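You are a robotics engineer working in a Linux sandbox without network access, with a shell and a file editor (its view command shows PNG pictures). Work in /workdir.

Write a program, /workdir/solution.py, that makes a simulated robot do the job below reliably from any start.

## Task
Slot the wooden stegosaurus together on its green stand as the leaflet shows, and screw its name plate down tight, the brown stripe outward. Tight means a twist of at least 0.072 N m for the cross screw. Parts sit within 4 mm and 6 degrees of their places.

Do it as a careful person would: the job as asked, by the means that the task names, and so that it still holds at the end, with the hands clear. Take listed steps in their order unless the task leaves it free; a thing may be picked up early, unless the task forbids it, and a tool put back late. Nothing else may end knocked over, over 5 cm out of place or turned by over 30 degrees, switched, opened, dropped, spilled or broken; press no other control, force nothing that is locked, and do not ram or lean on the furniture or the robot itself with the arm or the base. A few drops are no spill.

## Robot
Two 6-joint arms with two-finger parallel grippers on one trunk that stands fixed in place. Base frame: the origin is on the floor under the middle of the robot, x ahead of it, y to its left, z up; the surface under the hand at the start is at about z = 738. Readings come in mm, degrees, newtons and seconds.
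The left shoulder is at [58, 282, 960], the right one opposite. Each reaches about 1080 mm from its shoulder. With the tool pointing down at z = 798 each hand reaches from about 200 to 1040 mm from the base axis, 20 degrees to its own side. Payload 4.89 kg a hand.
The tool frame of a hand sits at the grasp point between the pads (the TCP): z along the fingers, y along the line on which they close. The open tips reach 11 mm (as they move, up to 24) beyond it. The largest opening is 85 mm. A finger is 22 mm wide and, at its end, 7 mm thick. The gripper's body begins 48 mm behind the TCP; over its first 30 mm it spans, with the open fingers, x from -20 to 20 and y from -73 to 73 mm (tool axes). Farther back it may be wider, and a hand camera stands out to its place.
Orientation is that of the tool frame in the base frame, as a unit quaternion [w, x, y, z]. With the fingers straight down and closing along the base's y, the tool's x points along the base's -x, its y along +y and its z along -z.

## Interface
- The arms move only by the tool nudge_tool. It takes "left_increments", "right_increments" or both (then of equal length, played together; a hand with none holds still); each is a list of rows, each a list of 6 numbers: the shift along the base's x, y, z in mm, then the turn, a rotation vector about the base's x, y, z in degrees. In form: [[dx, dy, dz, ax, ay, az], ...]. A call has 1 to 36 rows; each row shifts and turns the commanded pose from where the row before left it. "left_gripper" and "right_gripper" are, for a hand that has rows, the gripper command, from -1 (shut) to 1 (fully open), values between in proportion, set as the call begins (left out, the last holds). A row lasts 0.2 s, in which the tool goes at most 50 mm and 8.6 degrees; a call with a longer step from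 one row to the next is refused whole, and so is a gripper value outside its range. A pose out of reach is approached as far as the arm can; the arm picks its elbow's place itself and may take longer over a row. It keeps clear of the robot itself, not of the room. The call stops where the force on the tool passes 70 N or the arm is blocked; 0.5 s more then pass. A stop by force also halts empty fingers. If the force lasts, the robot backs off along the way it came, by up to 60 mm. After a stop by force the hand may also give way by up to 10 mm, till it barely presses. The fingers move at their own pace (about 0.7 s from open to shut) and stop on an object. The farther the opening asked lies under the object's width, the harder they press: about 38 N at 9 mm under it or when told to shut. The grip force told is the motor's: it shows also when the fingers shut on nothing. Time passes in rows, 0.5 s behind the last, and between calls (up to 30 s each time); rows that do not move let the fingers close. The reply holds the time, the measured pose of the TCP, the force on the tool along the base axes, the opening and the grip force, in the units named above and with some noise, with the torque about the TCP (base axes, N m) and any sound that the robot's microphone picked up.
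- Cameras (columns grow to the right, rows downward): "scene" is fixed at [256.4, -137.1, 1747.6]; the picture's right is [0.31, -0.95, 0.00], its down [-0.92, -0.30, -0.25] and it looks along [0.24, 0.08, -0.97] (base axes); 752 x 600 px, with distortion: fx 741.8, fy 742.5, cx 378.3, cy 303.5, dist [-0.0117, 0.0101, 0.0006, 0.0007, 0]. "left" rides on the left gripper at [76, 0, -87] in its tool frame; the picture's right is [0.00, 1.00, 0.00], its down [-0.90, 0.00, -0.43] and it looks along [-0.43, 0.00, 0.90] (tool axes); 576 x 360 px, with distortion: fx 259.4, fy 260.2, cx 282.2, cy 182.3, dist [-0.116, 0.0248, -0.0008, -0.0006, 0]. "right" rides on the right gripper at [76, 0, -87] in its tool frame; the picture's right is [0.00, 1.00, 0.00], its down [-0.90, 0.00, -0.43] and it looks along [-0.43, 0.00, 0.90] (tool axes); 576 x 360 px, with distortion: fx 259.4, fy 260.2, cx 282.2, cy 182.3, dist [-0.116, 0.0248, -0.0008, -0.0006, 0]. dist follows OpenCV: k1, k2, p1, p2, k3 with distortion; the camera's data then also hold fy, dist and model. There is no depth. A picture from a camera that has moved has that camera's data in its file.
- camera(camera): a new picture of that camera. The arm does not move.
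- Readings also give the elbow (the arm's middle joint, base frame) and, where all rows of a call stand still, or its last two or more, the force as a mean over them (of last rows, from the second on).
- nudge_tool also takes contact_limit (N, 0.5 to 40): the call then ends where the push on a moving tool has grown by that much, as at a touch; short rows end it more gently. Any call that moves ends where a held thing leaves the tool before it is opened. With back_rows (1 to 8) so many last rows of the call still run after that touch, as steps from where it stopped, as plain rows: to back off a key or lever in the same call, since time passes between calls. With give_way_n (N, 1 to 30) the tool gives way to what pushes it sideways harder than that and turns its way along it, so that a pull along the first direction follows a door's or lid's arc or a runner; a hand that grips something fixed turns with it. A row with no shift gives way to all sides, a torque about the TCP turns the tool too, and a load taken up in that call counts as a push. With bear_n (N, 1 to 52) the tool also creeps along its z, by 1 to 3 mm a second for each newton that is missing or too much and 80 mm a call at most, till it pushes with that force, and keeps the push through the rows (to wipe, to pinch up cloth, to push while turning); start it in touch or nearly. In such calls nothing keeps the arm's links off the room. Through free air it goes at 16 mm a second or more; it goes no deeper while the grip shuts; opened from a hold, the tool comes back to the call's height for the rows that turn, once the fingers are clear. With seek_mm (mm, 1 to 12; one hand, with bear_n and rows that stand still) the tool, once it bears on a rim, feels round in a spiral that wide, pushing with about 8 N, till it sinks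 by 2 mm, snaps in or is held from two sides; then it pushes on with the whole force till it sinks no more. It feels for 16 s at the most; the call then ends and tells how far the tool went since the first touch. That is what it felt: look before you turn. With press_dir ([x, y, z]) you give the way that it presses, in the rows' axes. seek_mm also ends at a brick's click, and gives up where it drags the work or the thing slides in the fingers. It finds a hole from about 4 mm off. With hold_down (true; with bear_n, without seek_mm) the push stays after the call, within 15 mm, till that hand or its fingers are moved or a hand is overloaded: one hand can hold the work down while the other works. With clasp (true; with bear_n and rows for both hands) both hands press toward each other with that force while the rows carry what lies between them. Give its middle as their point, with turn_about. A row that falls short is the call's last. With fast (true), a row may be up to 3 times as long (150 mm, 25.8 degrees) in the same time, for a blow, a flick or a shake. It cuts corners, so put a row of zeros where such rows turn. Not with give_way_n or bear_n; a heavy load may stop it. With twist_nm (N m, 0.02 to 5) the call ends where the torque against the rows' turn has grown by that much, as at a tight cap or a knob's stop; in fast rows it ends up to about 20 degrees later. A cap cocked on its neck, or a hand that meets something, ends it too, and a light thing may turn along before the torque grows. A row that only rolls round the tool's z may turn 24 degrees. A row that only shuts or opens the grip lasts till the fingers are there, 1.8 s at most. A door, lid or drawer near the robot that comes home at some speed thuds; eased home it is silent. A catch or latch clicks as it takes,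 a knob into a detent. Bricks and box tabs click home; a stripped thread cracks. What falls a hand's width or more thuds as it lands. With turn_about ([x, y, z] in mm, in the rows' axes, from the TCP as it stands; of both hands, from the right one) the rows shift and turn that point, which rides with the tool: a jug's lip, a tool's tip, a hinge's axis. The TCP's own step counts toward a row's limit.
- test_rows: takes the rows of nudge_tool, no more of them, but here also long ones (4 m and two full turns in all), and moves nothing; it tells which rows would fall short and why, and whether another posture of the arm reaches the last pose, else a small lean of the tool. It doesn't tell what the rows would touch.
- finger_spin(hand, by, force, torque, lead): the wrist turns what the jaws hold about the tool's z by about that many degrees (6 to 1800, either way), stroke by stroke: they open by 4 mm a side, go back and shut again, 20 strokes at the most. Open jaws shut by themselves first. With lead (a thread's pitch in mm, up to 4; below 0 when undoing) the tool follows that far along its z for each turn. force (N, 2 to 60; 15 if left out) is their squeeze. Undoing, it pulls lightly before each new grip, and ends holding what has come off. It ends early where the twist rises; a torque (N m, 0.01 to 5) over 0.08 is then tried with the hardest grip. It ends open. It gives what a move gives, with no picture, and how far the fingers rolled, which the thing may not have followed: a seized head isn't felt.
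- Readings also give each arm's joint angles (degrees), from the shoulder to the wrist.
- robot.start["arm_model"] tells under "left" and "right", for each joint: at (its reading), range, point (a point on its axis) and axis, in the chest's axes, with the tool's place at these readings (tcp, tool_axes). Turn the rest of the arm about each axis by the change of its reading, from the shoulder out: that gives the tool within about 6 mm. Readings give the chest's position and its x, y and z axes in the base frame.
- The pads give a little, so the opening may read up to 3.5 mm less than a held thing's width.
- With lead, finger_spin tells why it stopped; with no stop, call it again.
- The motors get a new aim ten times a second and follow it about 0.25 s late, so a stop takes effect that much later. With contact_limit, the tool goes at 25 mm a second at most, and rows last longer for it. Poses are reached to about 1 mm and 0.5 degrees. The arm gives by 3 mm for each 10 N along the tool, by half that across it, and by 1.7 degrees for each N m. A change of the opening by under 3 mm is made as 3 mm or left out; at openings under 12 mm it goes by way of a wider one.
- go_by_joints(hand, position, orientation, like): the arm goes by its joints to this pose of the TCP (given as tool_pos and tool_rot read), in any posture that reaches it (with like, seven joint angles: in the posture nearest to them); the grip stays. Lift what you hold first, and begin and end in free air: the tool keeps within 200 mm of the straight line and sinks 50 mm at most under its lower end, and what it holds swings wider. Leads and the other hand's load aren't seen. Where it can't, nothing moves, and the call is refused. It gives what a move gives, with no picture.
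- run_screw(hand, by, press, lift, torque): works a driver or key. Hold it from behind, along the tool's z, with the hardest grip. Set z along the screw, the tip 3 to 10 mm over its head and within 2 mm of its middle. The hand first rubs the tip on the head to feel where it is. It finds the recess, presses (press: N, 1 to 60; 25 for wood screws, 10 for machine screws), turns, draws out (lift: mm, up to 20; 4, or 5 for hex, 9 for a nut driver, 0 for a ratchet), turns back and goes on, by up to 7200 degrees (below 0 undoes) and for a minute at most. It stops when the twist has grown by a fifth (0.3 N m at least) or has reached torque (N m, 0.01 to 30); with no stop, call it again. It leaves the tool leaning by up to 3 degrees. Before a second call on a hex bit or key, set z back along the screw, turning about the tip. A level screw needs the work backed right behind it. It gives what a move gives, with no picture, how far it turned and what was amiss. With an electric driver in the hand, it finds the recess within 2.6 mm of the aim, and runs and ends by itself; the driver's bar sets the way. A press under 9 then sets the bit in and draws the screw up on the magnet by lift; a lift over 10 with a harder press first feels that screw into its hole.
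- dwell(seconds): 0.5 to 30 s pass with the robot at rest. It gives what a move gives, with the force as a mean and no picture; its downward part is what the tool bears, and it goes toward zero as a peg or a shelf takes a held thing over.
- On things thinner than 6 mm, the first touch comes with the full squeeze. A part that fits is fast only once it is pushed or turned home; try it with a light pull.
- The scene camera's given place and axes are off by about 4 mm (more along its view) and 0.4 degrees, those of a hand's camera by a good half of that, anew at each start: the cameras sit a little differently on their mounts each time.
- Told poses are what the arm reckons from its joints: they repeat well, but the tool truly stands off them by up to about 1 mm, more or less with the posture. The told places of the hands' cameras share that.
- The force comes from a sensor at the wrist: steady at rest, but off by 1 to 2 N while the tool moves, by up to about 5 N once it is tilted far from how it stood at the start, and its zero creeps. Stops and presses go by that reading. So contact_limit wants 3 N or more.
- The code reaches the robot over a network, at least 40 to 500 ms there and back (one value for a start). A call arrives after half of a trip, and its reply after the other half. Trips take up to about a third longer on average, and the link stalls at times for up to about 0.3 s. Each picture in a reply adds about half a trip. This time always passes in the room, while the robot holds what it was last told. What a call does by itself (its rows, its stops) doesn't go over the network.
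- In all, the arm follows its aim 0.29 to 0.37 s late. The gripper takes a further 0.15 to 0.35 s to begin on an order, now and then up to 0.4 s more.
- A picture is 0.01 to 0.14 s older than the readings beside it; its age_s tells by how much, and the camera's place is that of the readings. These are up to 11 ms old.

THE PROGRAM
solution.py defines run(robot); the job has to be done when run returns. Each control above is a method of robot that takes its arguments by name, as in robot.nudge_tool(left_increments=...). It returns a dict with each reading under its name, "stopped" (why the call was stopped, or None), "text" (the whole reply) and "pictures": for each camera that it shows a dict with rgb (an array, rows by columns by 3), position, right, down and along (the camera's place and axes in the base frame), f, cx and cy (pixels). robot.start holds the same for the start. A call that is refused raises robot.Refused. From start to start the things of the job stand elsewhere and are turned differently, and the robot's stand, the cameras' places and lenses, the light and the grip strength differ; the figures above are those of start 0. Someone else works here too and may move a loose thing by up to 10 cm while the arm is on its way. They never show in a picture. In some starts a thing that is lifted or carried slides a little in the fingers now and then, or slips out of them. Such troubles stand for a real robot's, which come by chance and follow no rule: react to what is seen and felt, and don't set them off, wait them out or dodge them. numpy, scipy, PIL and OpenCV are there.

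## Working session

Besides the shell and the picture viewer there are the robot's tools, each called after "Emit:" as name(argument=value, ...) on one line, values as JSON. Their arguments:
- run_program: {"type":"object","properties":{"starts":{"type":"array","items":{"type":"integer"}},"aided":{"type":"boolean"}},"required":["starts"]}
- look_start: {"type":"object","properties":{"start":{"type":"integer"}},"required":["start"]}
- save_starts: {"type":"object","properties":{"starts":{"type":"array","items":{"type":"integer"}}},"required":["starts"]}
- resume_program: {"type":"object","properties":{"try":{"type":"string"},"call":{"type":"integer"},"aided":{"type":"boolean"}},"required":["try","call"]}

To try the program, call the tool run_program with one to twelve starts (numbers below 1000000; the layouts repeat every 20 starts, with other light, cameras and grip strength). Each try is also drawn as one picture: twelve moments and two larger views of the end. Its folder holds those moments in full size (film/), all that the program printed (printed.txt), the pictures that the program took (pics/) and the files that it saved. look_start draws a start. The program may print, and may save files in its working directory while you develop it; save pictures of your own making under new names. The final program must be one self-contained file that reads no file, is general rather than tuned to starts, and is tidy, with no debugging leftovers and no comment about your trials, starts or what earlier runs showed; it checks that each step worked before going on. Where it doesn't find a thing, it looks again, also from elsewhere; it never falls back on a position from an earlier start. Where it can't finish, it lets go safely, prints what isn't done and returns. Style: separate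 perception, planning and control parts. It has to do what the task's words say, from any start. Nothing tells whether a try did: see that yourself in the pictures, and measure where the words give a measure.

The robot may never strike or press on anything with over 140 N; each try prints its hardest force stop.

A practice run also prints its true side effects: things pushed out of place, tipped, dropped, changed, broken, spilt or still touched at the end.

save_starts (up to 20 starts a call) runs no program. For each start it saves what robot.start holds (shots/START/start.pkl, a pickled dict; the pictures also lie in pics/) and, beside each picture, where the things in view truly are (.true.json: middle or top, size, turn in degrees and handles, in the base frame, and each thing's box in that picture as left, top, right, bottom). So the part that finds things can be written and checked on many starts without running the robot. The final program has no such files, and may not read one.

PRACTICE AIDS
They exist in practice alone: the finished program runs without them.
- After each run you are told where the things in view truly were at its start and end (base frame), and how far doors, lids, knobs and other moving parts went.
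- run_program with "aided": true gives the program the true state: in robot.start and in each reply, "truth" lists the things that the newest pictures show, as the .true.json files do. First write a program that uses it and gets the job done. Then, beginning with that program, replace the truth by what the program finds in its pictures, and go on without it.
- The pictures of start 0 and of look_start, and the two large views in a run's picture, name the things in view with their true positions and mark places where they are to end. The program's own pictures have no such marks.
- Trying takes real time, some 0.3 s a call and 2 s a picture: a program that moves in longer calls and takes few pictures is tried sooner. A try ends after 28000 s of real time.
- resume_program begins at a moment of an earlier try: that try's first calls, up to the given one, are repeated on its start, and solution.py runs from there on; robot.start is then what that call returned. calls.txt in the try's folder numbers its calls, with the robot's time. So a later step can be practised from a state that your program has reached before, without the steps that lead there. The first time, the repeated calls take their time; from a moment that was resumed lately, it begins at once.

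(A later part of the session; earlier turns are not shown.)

View /workdir/w/a.png

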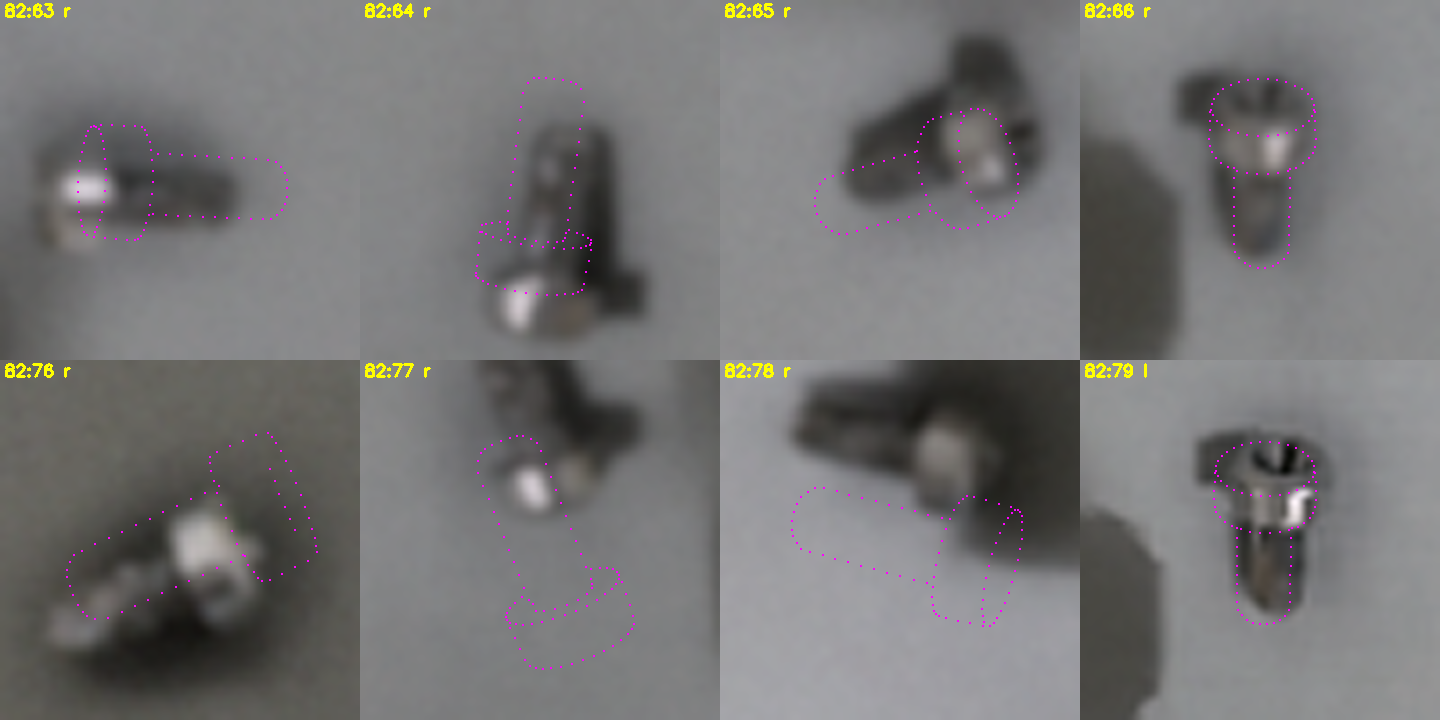

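```bash
cd /workdir/w; wc -l src/*.py; cat build.sh; cat o.sh
```

```text
    16 src/00_head.py
    95 src/10_geom.py
   376 src/20_shapes.py
   274 src/30_vision.py
   470 src/35_search.py
    65 src/45_chain.py
   205 src/46_room.py
   340 src/47_plan.py
   218 src/50_control.py
   184 src/55_lookout.py
   159 src/60_job.py
   446 src/65_fitting.py
   129 src/70_run.py
  2977 total
#!/bin/bash
# build.sh final | build.sh dev [extra.py]   (lines ending in "#DEV" exist only in dev builds)
cd /workdir/w
if [ "$1" = final ]; then cat src/*.py | grep -v '#DEV$' > ../solution.py; else cat src/*.py $2 dev.py > ../solution.py; fi
python -c "import ast;ast.parse(open('/workdir/solution.py').read())"; wc -l ../solution.py
#!/bin/bash
# o.sh START|RUN [pattern] [width] [from step] [to step]: newest out.txt of that start, without the survey
case $1 in *_*) f=/workdir/runs/$1;; *) f=$(ls -d /workdir/runs/*_start$1 | tail -1);; esac; echo $f
sed -n "/${4:-.}/,/${5:-NEVER}/p" $f/out.txt | grep -v -E ' p([0-9]|1[0-9]|20) (find|stand |calib|touch [0-9])' | grep -E "${2:-.}" | sed "s/  */ /g; s/\[ /[/g; s/^ *[0-9.]* //; s/{'hand.*} //; s/\(\.[0-9]\)[0-9]\( [-0-9|]\|\]\)/\1\2/g" | cut -c1-${3:-200}
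```

```bash
cd /workdir/w; cat src/55_lookout.py; cat src/47_plan.py
```

```text
class Lookout:
    """Takes the cameras about, and keeps the world up to date with what they see."""

    STOCK = ("leaflet", "backbone", "backbone rest", "orange rib", "yellow rib", "red rib", "blue rib", "tail spikes",
             *RACKS, "tall legs", "short legs", "screwdriver", "fittings stand", "name plate", "head")
    OVERVIEW = [(180, 80, 440), (180, 70, 450), (180, 55, 450)]

    def __init__(self, rig):
        self.rig, self.world = rig, rig.world
        self.screw_places, self.examined = [], []

    def survey(self):
        """Calibrates both cameras on the stand and finds the things around it."""
        pictures = []
        for arm in self.rig.arms:
            arm.move(Room(self.world, arm).above(arm.pose, max(self.world.table + 340, arm.pose[2, 3])), opening=FULL_OPENING)
        for arm in self.rig.arms:
            self.rig.park(self.world.other(arm))
            pictures += self._calibrate(arm) + self._sweep(arm)
        chart = Chart(pictures, self.middle, 480)
        for name in self.STOCK:
            body = find(name, chart, self.world)
            if body:
                self.world.enter(body)
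        for body in self.world.besides():
            self.world.enter(body)
        self.world.fence_off()
        self.screw_places = self._screw_places(pictures, self.middle, 430, thorough=False)

    def _screw_places(self, pictures, middle, span, thorough=True):
        """Where screws may lie: on the table or, in a thorough search, on the things that stand on it."""
        bodies = [body for body in self.world.besides() if not body.lost]
        places = [place for body in bodies if thorough and body.name in ("stand", *HOLDERS.values())
                  for place in blots(pictures, body, bodies)[:2]] + glints(pictures, middle, min(span, 430), bodies, thorough)
        places = [place for place in places if np.all(np.abs(apply(inverse(self.world.bench), place)[:2]) < (330, 430))]
        return sorted(places, key=lambda place: sum(norm(place - other) < 15 for other in self.examined))

    @property
    def middle(self):
        return np.r_[self.world.bodies["stand"].middle[:2], self.world.table + LYING_HEIGHT]

    def _stand_places(self, arm):
        level = self.world.table + STAND_HEIGHT
        if "stand" in self.world.bodies:
            yield self.world.bodies["stand"].pose[:3, 3]
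        yield from green_patches([Picture(data) for data in self.rig.robot.start["pictures"].values()], level)[:3]
        for y in (0, 300, -300):
            yield from green_patches(self.rig.look(arm, [650, y, level], self.OVERVIEW), level)[:2]

    def _calibrate(self, arm):
        for place in self._stand_places(arm):
            _TAG[0] = "cal" #DEV
            pictures = self.rig.look(arm, place, self.OVERVIEW)
            stand = pictures and find_stand(pictures[0], place, self.world.table)
            if not stand:
                continue
            for yaw, elevation in ((-160, 88), (-90, 65), (0, 65), (45, 88), (90, 65)):
                stations = [(arm.outward * yaw + 180, elevation, 250), (180, 80, 250), (180, 65, 250)]
                pictures += self.rig.look(arm, stand.pose[:3, 3], stations, yaws=[arm.outward * yaw], subject=self.world.bodies.get("stand"))
            if calibrate(stand, pictures, 6) is None:
                continue
            stand.pose[2, 3] = self._touch(arm, stand.pose[:3, 3])
            correction = calibrate(stand, pictures, 0)
            if correction is not None:
                arm.correction, arm.offset = correction, finger_offset(arm, pictures)
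                note("fingers", arm.offset) #DEV
                self.world.table = self.world.enter(stand).pose[2, 3] - STAND_HEIGHT
                return pictures
        raise Trouble("the stand wasn't found")

    def _touch(self, arm, place):
        """The height at which the shut fingers meet a top at about this place, if they get there."""
        contact = pointing_down(place + finger_reach(0) * UP, arm.outward * 90)
        way = [Room(self.world, arm).above(contact, contact[2, 3] + height) for height in (120, 25)]
        if gap(way[1], contact)[0] > 45 or arm.chain.solve(way[1]) is None:
            return place[2]
        self.rig.travel(arm, way[0], opening=0)
        arm.move(way[1])
        touched = arm.feel(raised(way[1], -20)) or arm.feel(raised(way[1], -31), 1.0)
        height = arm.pose[2, 3] - finger_reach(0)
        note("touch", height, place[2], touched, arm.force) #DEV
        arm.move(way[1], way[0])
        arm.set_fingers(FULL_OPENING)
        return height if touched and abs(height - place[2]) < 5 else place[2]

    def _sweep(self, arm, swing=0):
        """Pictures of the arm's half of the table."""
        _TAG[0] = "sweep" #DEV
        ahead = bearing(self.world.bodies["stand"].pose[:3, 0]) % 180 - 90
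        yaw, pictures = ahead + arm.outward * swing, []
        for forward, sideways, elevation in ((-100, 90, 80), (-70, 290, 70), (110, 290, 65), (140, 90, 65)):
            place = self.middle + forward * heading(ahead) + arm.outward * sideways * heading(ahead + 90)
            stations = [(yaw + 180, elevation, 300), (yaw + 180, 88, 300), (180, 60, 330)]
            pictures += self.rig.look(arm, place + 30 * UP, stations, yaws=[yaw, yaw + 30, yaw - 30], share=0)
        return pictures

    def close_ups(self, points, distance, share=0.7):
        """Pictures of the points from several sides, by the nearer hand if it gets there."""
        _TAG[0] = "close" #DEV
        points = np.atleast_2d(points)
        for arm in sorted(self.rig.free_arms(), key=lambda arm: -arm.outward * points[0, 1]):
            self.rig.make_room(arm, points[0])
            pictures = []
            for azimuth in (180, 60, -60):
                stations = [(azimuth + swing, elevation, distance * scale) for scale in (1, 1.4)
                            for elevation in (65, 80, 50) for swing in (0, 35, -35)]
                pictures += self.rig.look(arm, points, stations, share=share)
            if pictures:
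                return pictures
        return []

    def _searches(self, place):
        """Ever wider sets of pictures, each with the middle and the span of what it covers."""
        if place is not None:
            place = np.r_[place[:2], self.middle[2]]
            yield self.close_ups(place + 60 * UP, 230), place, 220
        for swing in (0, -70, 70):
            pictures = []
            for arm in self.rig.free_arms():
                self.rig.park(self.world.other(arm))
                pictures += self.rig.look(arm, self.middle + 130 * UP, [(180 + swing, 80, 300)], share=0) + self._sweep(arm, swing)
            yield pictures, self.middle, 480

    def locate(self, name):
        """The body of that name, which is searched for unless its place is known."""
        known = self.world.bodies.get(name)
        if known and not known.lost:
            return known
        searches = self._searches(known.middle if known else None)
        body = self._search_screw(name, searches) if shape_of(name) is SHAPES["screw"] else self._search_part(name, searches)
        if not body:
            raise Trouble(f"the {name} wasn't found")
        return self.world.enter(body)

    def _find_again(self, name, chart):
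        """Finds a thing, and takes one that is alike at both ends not to have been turned round."""
        body, known = find(name, chart, self.world, fallen=name in SEATS), self.world.bodies.get(name)
        if body and known and name in ("stand", *RACKS) and gap(body.pose, known.pose)[1] > 90:
            body.pose = body.pose @ turn(z=180)
        return body

    def _search_part(self, name, searches):
        known = self.world.bodies.get(name)
        for pictures, middle, span in searches:
            if pictures:
                chart = Chart(pictures, middle, span)
                root = known and known.base and self._find_again(known.root.name, chart)
                if root:
                    self.world.enter(root)
                body = self._find_again(name, chart)
                note_truth(name) #DEV
                if body:
                    return body
        return None

    def _search_screw(self, name, searches):
        known = self.world.bodies.get(name)
        fresh = (place for pictures, middle, span in searches if pictures
                 for place in self._screw_places(pictures, middle, span)[:5])
        noted = (self.screw_places.pop(0) for _ in range(len(self.screw_places) * (not known)))
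        for place in itertools.chain(noted, fresh):
            screw = find_screw(name, place, self.close_ups(place + circle(16, sides=6) @ np.eye(3)[:2], 150), self.world.besides(known))
            note_truth("cross") #DEV
            if screw:
                return screw
            self.examined.append(place)
        return None

    def inspect(self, parts):
        """Fits parts that sit on the stand anew, from several sides; those that aren't there count as lost."""
        stand = self.locate("stand")
        points = np.vstack([part.cloud[::10] for part in parts])
        pictures = self.close_ups(points, max(200.0, 0.75 * norm(np.ptp(points, axis=0))), share=0.25)
        if not pictures:
            return
        fit_root(stand, pictures, [], self.world)
        if evidence(stand, pictures, self.world.besides()) < LIKELY:
            raise Missing(stand)
        for part in parts:
            fit_play(part, pictures, self.world)
            part.lost = evidence(part, pictures, self.world.besides()) < LIKELY
            note("inspected", part.name, evidence(part, pictures, self.world.besides()), inverse(SEATS[part.name].nearest(self.world, part)) @ part.pose) #DEV


class Grip:
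    """A way to hold a part: the tool's pose in the part's frame.

    A low one has the tips just short of what bears the part; in a rough one the part turns as it likes.
    """

    def __init__(self, tool, width, cost=0.0, low=False, rough=False):
        self.tool, self.width, self.cost, self.low, self.rough = tool, width, cost, low, rough
        self.opening = float(round(width + (5 if width == SCREW_HEAD else 13)))
        self.tried_by = []

    def holds_at(self, width):
        return width > 1.5 and abs(width - self.width) < (9 if self.rough else 4)


def pinches(spot, approach, closing, width, cost=0.0, rolls=(0,), beyond=8.0, low=False):
    """Grips whose tips reach so far beyond a spot, rolled about it, with the camera on either side."""
    closing, grips = np.array(closing, float), []
    for roll, side in itertools.product(sorted({*rolls, *np.negative(rolls)}), (1, -1)):
        way = turn(*closing * roll)[:3, :3] @ approach
        tool = frame(spot + way * (beyond - finger_reach(width)), way, side * closing)
        grips.append(Grip(tool, width, cost + abs(roll) / 15, low))
    return grips


@functools.cache
def grips_of(name):
    x, y, _ = np.eye(3)
    shape, rolls, grips = shape_of(name), (0, 12, 24, 36, 46), []
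    top = shape.box.high[2]
    if name == "backbone":
        for along in (14, -16, 46, -46, 80):
            spot = (along, 0, np.interp(along, list(BACK_LINE), list(BACK_LINE.values())) - 15)
            grips += pinches(spot, -UP, y, BOARD, abs(along - 14) / 25, rolls)
        for side, (along, height, width) in itertools.product((y, -y), ((16, 56.6, 45.5), (60, 53, 41))):
            grips += pinches((along, 0, height), side, UP, width, 2 + along / 50, beyond=1.8, low=True)
    elif name in RACKED:
        if name == "tail spikes":
            spots = [(0, 0, 31), (0, 16, 33), (0, -16, 33), (0, 19, 38), (0, -19, 38)]
        else:
            spots = [(0, 0, top - depth) for depth in ((14,) if name.endswith("legs") else (13, 10, 7))]
        for spot in spots:
            grips += pinches(spot, -UP, x, BOARD, norm(np.subtract(spot, spots[0])) / 6, rolls)
        width = 2 * shape.points[shape.points[:, 2] < 9, 1].max()
        for side in (x, -x):
            grips += pinches((0, 0, 4), side, y, width, 2, beyond=1.8, low=True)
    elif name == "head":
        for way in (-UP, UP, x, -x):
            grips += pinches((4, 0, 13), way, y, 22, 0, rolls[:4])
        for way in (-UP, y, -y):
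            grips += pinches((0, 0, 8), way, x, 46, 3, rolls[:3], beyond=4)
    elif name == "name plate":
        for way, along in itertools.product((-UP, UP), (0, 30, -30)):
            grips += pinches((along, 0, PLATE_HEIGHT / 2), way, y, 22, abs(along) / 10, beyond=2.2, low=True)
            grips += pinches((along, 0, PLATE_HEIGHT / 2) - 6.5 * way, way, y, 22, 3 + abs(along) / 10, (45,), beyond=0)
    elif name == "screwdriver":
        for closing in (x, y):
            grips += pinches((0, 0, 70), -UP, closing, 33)
            for way in (np.cross(closing, UP), np.cross(UP, closing)):
                grips += pinches((0, 0, 44), way, closing, 26.5, 3, beyond=7)
    else:
        lying = inverse(lying_screw([0, 0, 0], 0))
        for yaw in (0, 180):
            grips.append(Grip(lying @ pointing_down([11.5, 0, finger_reach(SHANK) - 2.5], yaw), SHANK, yaw / 120, low=True))
        slants = ((0, 0, 2.5), (6, 0, 2.5), (-6, 0, 2.5), (-5, 22, 0.3), (5, -22, 0.3), (-9.2, 42, 2), (9.2, -42, 2))
        for yaw, (offset, roll, beyond) in itertools.product(range(0, 360, 30), slants):
            tool = pointing_down([-3, 0, 0], yaw, roll) @ shift(offset, 0, beyond - finger_reach(12))
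            grips.append(Grip(lying @ tool, 12.0, 2 + abs(heading(yaw)[1]) + abs(offset) / 6 + abs(roll) / 20, True, True))
        for grip in pinches((0, 0, SHANK_LENGTH - 3.5), UP, y, SHANK, rolls=(46,), beyond=0):
            grips.append(Grip(grip.tool @ shift(-FINGER_WIDTH / 2 * np.sign(grip.tool[2, 0])), SHANK, grip.cost))
        grips += pinches((0, 0, SHANK_LENGTH), -UP, y, SCREW_HEAD, beyond=0.9)
    return sorted(grips, key=lambda grip: grip.cost)


@dataclasses.dataclass
class Seat:
    """Where a part belongs: on which body, and at what pose on it, which it may take with any of the turns.

    The part meets its fit depth above that pose, and has to come straight down from rise above it, past its mates.
    Once there it has some play along and about its axes, at the height of its joint.
    """

    base: str
    pose: np.ndarray
    depth: float
    rise: float
    play: tuple
    joint: float = 0.0
    turns: tuple = (0, 180)
    mates: tuple = ()

    @property
    def bite(self):
        """The height from which the part is fast in every direction: crossed notches are so only half way in."""
        return min(self.depth, NOTCH_DEPTH)

    def goals(self, world):
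        return [world.bodies[self.base].pose @ self.pose @ turn(z=yaw) for yaw in self.turns]

    def nearest(self, world, part):
        goal = min(self.goals(world), key=lambda pose: gap(pose, part.pose)[1])
        return frame(goal[:3, 3], goal[:3, 2], part.pose[:3, 1]) if self.turns == ANY_WAY else goal

    def is_ready(self, world):
        base = world.bodies.get(self.base)
        return bool(base) and (base.name not in SEATS or base.root.name == "stand")

    def has_entered(self, world, part):
        miss = inverse(self.nearest(world, part)) @ part.pose
        x, y, z = apply(miss, self.joint * UP) - self.joint * UP
        return np.hypot(x, y) < 5 and -7 < z < self.depth + 1 and miss[2, 2] > 0.98 and miss[0, 0] > 0.98

    def height(self, world, part):
        """How far the part stands above its place, at the worse of its joints."""
        joints = np.array([(x, 0, self.joint) for x in ((-SLOT_X, SLOT_X) if part.name == "backbone" else (0,))])
        return float((apply(inverse(self.nearest(world, part)) @ part.pose, joints) - joints)[:, 2].max())


def screw_seat(along):
    """A screw's seat is where it comes to its thread."""
    depth = SHANK_LENGTH - THREAD_DEPTH
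    return Seat("stand", shift(along, HOLE_Y, PLATE_HEIGHT - depth), depth, 24, (0.4, 0.4, 2, 2, 2, 0), 3, ANY_WAY, ("name plate",))


def leg_seat(along):
    return Seat("stand", shift(along, SLOT_Y, -SLOT_DEPTH), SLOT_DEPTH, SLOT_DEPTH + 16, (0.3, 0.4, 0.6, 0.3, 1.5, 0.3), 6)


def rib_seat(name, along):
    points = SHAPES[name].points
    joint = points[np.abs(points[:, 1]) < 2, 2].min()
    pose = shift(along, 0, BACK_LINE[along] - NOTCH_DEPTH - joint)
    return Seat("backbone", pose, 2 * NOTCH_DEPTH, joint + 26, (1, 1, 1, 2, 2, 2.5), joint, mates=("backbone",))


ANY_WAY, TOW, TAIL_START = tuple(range(0, 360, 45)), 40.0, 7.5
SEATS = {
    "name plate": Seat("stand", shift(0, HOLE_Y), 0, 45, (1, 1, 0.2, 0, 0, 1), turns=(0,)),
    "screw 1": screw_seat(-HOLE_X),
    "screw 2": screw_seat(HOLE_X),
    "screwdriver": Seat("fittings stand", shift(DRIVER_X, 0, DRIVER_FLOOR), 32, 48, (1, 1, 1, 2, 2, 10), 15, ANY_WAY),
    "short legs": leg_seat(-SLOT_X),
    "tall legs": leg_seat(SLOT_X),
    "backbone": Seat("stand", shift(0, SLOT_Y, 32.4), 2 * NOTCH_DEPTH, 40, (1.6, 0.4, 0.7, 1.5, 0.4, 0.3), 36, (0,),
                     ("short legs", "tall legs")),
    "red rib": rib_seat("red rib", -32),
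    "orange rib": rib_seat("orange rib", 0),
    "yellow rib": rib_seat("yellow rib", 32),
    "blue rib": rib_seat("blue rib", 96),
    "tail spikes": rib_seat("tail spikes", 130),
    "head": Seat("backbone", shift(NECK_X - SOCKET_X, 0, NECK_TOP - SOCKET_DEPTH), SOCKET_DEPTH, SOCKET_DEPTH + 16,
                 (1, 1, 1, 2, 2, 2), 6, (0,), ("backbone",)),
}

# What is held down while a part is forced, if not the stand. A push on the overhanging ones levers the backbone up.
OVERHANGING = {"blue rib": ("orange rib", "red rib"), "tail spikes": ("orange rib", "red rib"), "head": ("orange rib", "yellow rib")}
ANCHORS = {**dict.fromkeys(("red rib", "orange rib", "yellow rib"), ("backbone", "stand")), **OVERHANGING}


def rightful_pose(world, name):
    """Where a part belongs on the stand, with none of the joints' play taken up."""
    if name not in SEATS:
        return world.bodies[name].pose
    seat = SEATS[name]
    return rightful_pose(world, seat.base) @ inverse(world.bodies[seat.base].pose) @ seat.nearest(world, world.bodies[name])


def access_cost(room, grip, pose, rise):
    """What it costs to have the open hand at a grip on a part at this pose, and to go straight up from there."""
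    tool = pose @ grip.tool
    if tool[2, 2] > -0.66 or (grip.low and tool[2, 2] > -0.9):
        return np.inf
    corners = apply(tool, [(side * FINGER_WIDTH / 2, 0, finger_reach(grip.width)) for side in (1, -1)])
    if corners[:, 2].min() < room.world.table - 1.5:
        return np.inf
    least = np.inf
    for height in (2, rise / 3, rise):
        least = min(least, room.clearance(raised(tool, height), grip.opening, loaded=False))
        if least < 0.8:
            return np.inf
    joints = room.hand.chain.solve(raised(tool, rise))
    return 0.4 * max(0.0, 6 - least) + abs(joints[5]) / 200 + ramp(joints[2], 70, 0) + ramp(abs(joints[5]), 140, 170)


class Stage:
    """One hand's share in carrying a part: with this grip, it takes the part to that pose."""

    def __init__(self, hand, grip, pose):
        self.hand, self.grip, self.pose = hand, grip, pose


class Carry:
    """Plans how a part gets from where it is to one of some goals: in one hand, or from hand to hand."""

    LIFT, STAND_OFF = 40.0, 40.0

    def __init__(self, world, part, goals, rise):
        self.world, self.part, self.goals, self.rise = world, part, goals, rise
        self.rooms = {hand: Room(world, hand, without=[part], alone=True) for hand in world.hands}
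        self.options = [(hand, grip) for grip in grips_of(part.name) for hand in world.hands]
        held = [(hand, Grip(inverse(hand.hold), hand.width)) for hand in world.hands if hand.load is part]
        self.firsts = held or self.options
        self.taking, self.putting = functools.cache(self._taking), functools.cache(self._putting)

    def _taking(self, hand, grip):
        if hand.load is self.part:
            return 0.0
        return access_cost(self.rooms[hand], grip, self.part.pose, self.LIFT) + 0.7 * grip.tried_by.count(hand) ** 2

    def _putting(self, hand, grip):
        short = TAIL_START * (self.part.name == "tail spikes")
        costs = [access_cost(self.rooms[hand], grip, raised(goal, short), self.rise) for goal in self.goals]
        goal = self.goals[int(np.argmin(costs))]
        crosses = hand.outward * (goal[1, 3] - self.world.bodies["stand"].pose[1, 3]) < 0
        return min(costs) + 4 * (crosses and self.part.name in OVERHANGING), goal

    def plan(self):
        return self.direct() or self.passed_on()

    def direct(self):
        best, least = None, np.inf
        for hand, grip in self.firsts:
            if grip.cost < least and grip.cost + self.taking(hand, grip) < least:
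                cost, goal = self.putting(hand, grip)
                cost += grip.cost + self.taking(hand, grip)
                best, least = ([Stage(hand, grip, goal)], cost) if cost < least else (best, least)
        return best

    def passed_on(self):
        takers = [(hand, grip) for hand, grip in self.firsts if not grip.rough and self.taking(hand, grip) < np.inf]
        pairs = [(a[1].cost + b[1].cost + self.taking(*a) + self.putting(*b)[0], *a, *b)
                 for a in takers for b in self.options if a[0] is not b[0] and self.putting(*b)[0] < np.inf]
        for _, giver, first, taker, second in sorted(pairs, key=lambda pair: pair[0])[:60]:
            meeting = self._meeting(giver, first, taker, second) if self._fit_together(first, second) else None
            if meeting is not None:
                return [Stage(giver, first, meeting), Stage(taker, second, self.putting(taker, second)[1])]
        return None

    @staticmethod
    def _fit_together(first, second):
        """Whether both hands can be on the part at once."""
        if not 60 < angle_between(first.tool[:3, 2], second.tool[:3, 2]) < 140:
            return False
        skin = np.vstack([block.skin(5) for block in hand_blocks(first.opening)])
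        points = apply(inverse(second.tool) @ first.tool, skin)
        return all(block.distance(points).min() > 1.1 for block in hand_blocks(second.opening))

    def _meeting(self, giver, first, taker, second):
        """A pose of the part, low over the table if it may be, at which both hands lean in to it from their sides."""
        a, b = first.tool[:3, 2], second.tool[:3, 2]
        in_part = frame((first.tool[:3, 3] + second.tool[:3, 3]) / 2, a + b, giver.outward * (b - a))
        x, y, _ = self.world.bodies["stand"].middle
        for back, height, share, pitch in itertools.product((0, 100, 220), (130, 190, 260), (0.7, 0), (0, 25)):
            pose = pointing_down([max(x - back, 430), share * y, self.world.table + height], 0, pitch) @ inverse(in_part)
            tools = {giver: pose @ first.tool, taker: pose @ second.tool}
            if all(self.rooms[hand].clearance(tools[hand] @ shift(z=-off), grip.opening, loaded=False) > Room.MARGIN + 6
                   for hand, grip in ((giver, first), (taker, second)) for off in (0, self.STAND_OFF)):
                links = [np.vstack(hand.limbs(hand.chain.solve(tool))) for hand, tool in tools.items()]
                cloud = apply(pose, self.part.shape.cloud[::5])
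                free = min(cdist(cloud, self.rooms[giver].balls[:, :3]).min(), cloud[:, 2].min() - self.world.table)
                if cdist(*links).min() > 2 * Hand.LINK_RADIUS + 40 and free > 35:
                    return pose
        return None


def free_spots(world, part, room_needed):
    """Places on the table, amid the things that are known on it, with that much room round them; the handiest first."""
    others = [body for body in world.besides(part) if body.name != "leaflet"]
    hull = cv2.convexHull(np.float32(np.vstack([body.cloud for body in others])[:, :2]))
    clouds = np.vstack([body.cloud for body in world.besides(part)])
    spots = apply(world.bench, [(x, y, 0) for x in range(-300, 301, 20) for y in range(-400, 401, 20)])
    spots = spots[[cv2.pointPolygonTest(hull, (float(x), float(y)), True) > 10 for x, y, _ in spots]]
    room = cdist(spots[:, :2], clouds[:, :2]).min(1)
    costs = norm(spots[:, :2] - (520, 0)) - 3 * np.minimum(room, room_needed + 40)
    chosen = []
    for i in np.argsort(costs):
        if room[i] > room_needed and all(norm(spots[i] - other) > 60 for other in chosen):
            chosen.append(spots[i])
    return chosen


def stopover(world, part, goals, rise):
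    """The stage that sets a part down, as it lies but for its yaw, where it can be taken on from; or None."""
    lying = shift(*-part.middle[:2], -part.cloud[:, 2].min()) @ part.pose
    goals_between = []
    for spot in free_spots(world, part, part.shape.radius + 15)[:5]:
        poses = [shift(*spot) @ turn(z=yaw) @ lying for yaw in (0, 90, -90, 180)]
        goals_between += [pose for pose in poses if Carry(world, Body(part.name, part.shape, pose), goals, rise).plan()]
        plan = goals_between and Carry(world, part, goals_between, Carry.LIFT).direct()
        if plan:
            return plan[0]
    return None


def towing(world, holder):
    """The stage that draws the backbone's rest a little nearer by one of its posts, or None."""
    x = np.eye(3)[0]
    grips = [grip for along, height in ((SLOT_X, 46), (-SLOT_X, 30)) for across in (14, -14)
             for grip in pinches((along, across, height), -UP, x, 12, rolls=(46,), beyond=3)]
    best, least = None, np.inf
    for hand in world.hands:
        room = Room(world, hand, without=[holder], alone=True)
        goal = shift(*TOW * unit((hand.chain.points[0] - holder.middle) * (1, 1, 0))) @ holder.pose
        for grip in grips:
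            cost = grip.cost + access_cost(room, grip, holder.pose, 10) + access_cost(room, grip, goal, 10)
            best, least = (Stage(hand, grip, goal), cost) if cost < least else (best, least)
    return best


def pressing_spots(world, part):
    """The places at which a part can be pushed down, on whatever is topmost there; the better ones first."""
    places = {"stand": [(0, -15), (0, 45), (0, HOLE_Y), *itertools.product((-62, 62), (-40,)), *itertools.product((-86, 86), (-15, 46))],
              "backbone": [(x, 0) for x in (0, -32, 32, 50, -50, 62, -62)], "head": [(SOCKET_X, 0)]}.get(part.name, [(0, 0)])
    cloud = apply(inverse(part.pose), np.vstack([body.cloud for body in world.group(part.root)]))
    return [apply(part.pose, (*place, cloud[norm(cloud[:, :2] - place) < 8, 2].max())) for place in places]


def finger_on(spot, pose):
    """The pose, shifted so that the lowest edge of the shut fingers is at the spot."""
    edge = np.r_[np.clip(-5 * pose[2, :2], -1, 1) * (10, 6), finger_reach(0)]
    return shift(*spot - apply(pose, edge)) @ pose


def pressing_ways(room, part):
    """Straight ways of the shut hand, each from free air to just over a place at which it can push the part down."""
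    if part.name == "tail spikes":
        between = [frame(apply(part.pose, (43 + finger_reach(0)) * UP), -UP, side * part.pose[:3, 0]) for side in (1, -1)]
        yield from ((raised(pose, 50), pose) for pose in between if room.is_free(raised(pose, 50), pose, 3))
    slants = [(0, 0), (12, 0), *itertools.product((24, 40, 54, 66), (0, 40, -40, 80, -80, 130, -130))]
    for spot, (lean, swing) in itertools.product(pressing_spots(room.world, part), slants):
        away = bearing(spot - room.world.other(room.hand).pose[:3, 3]) + swing
        tilt = turn(*lean * heading(away + 90))
        poses = [finger_on(spot + 10 * UP, tilt @ pointing_down(spot, away + yaw)) for yaw in range(0, 360, 90 if lean else 30)]
        for pose in sorted(poses, key=lambda pose: gap(pose, room.hand.pose)[1]):
            if room.clearance(pose) > 6:
                for entry in (raised(pose, 25), raised(pose @ shift(z=-60), 10), raised(pose @ shift(z=-130), 10)):
                    if room.clearance(entry) > Room.MARGIN + 4 and room.is_free(entry, pose, 6):
                        yield entry, pose
```

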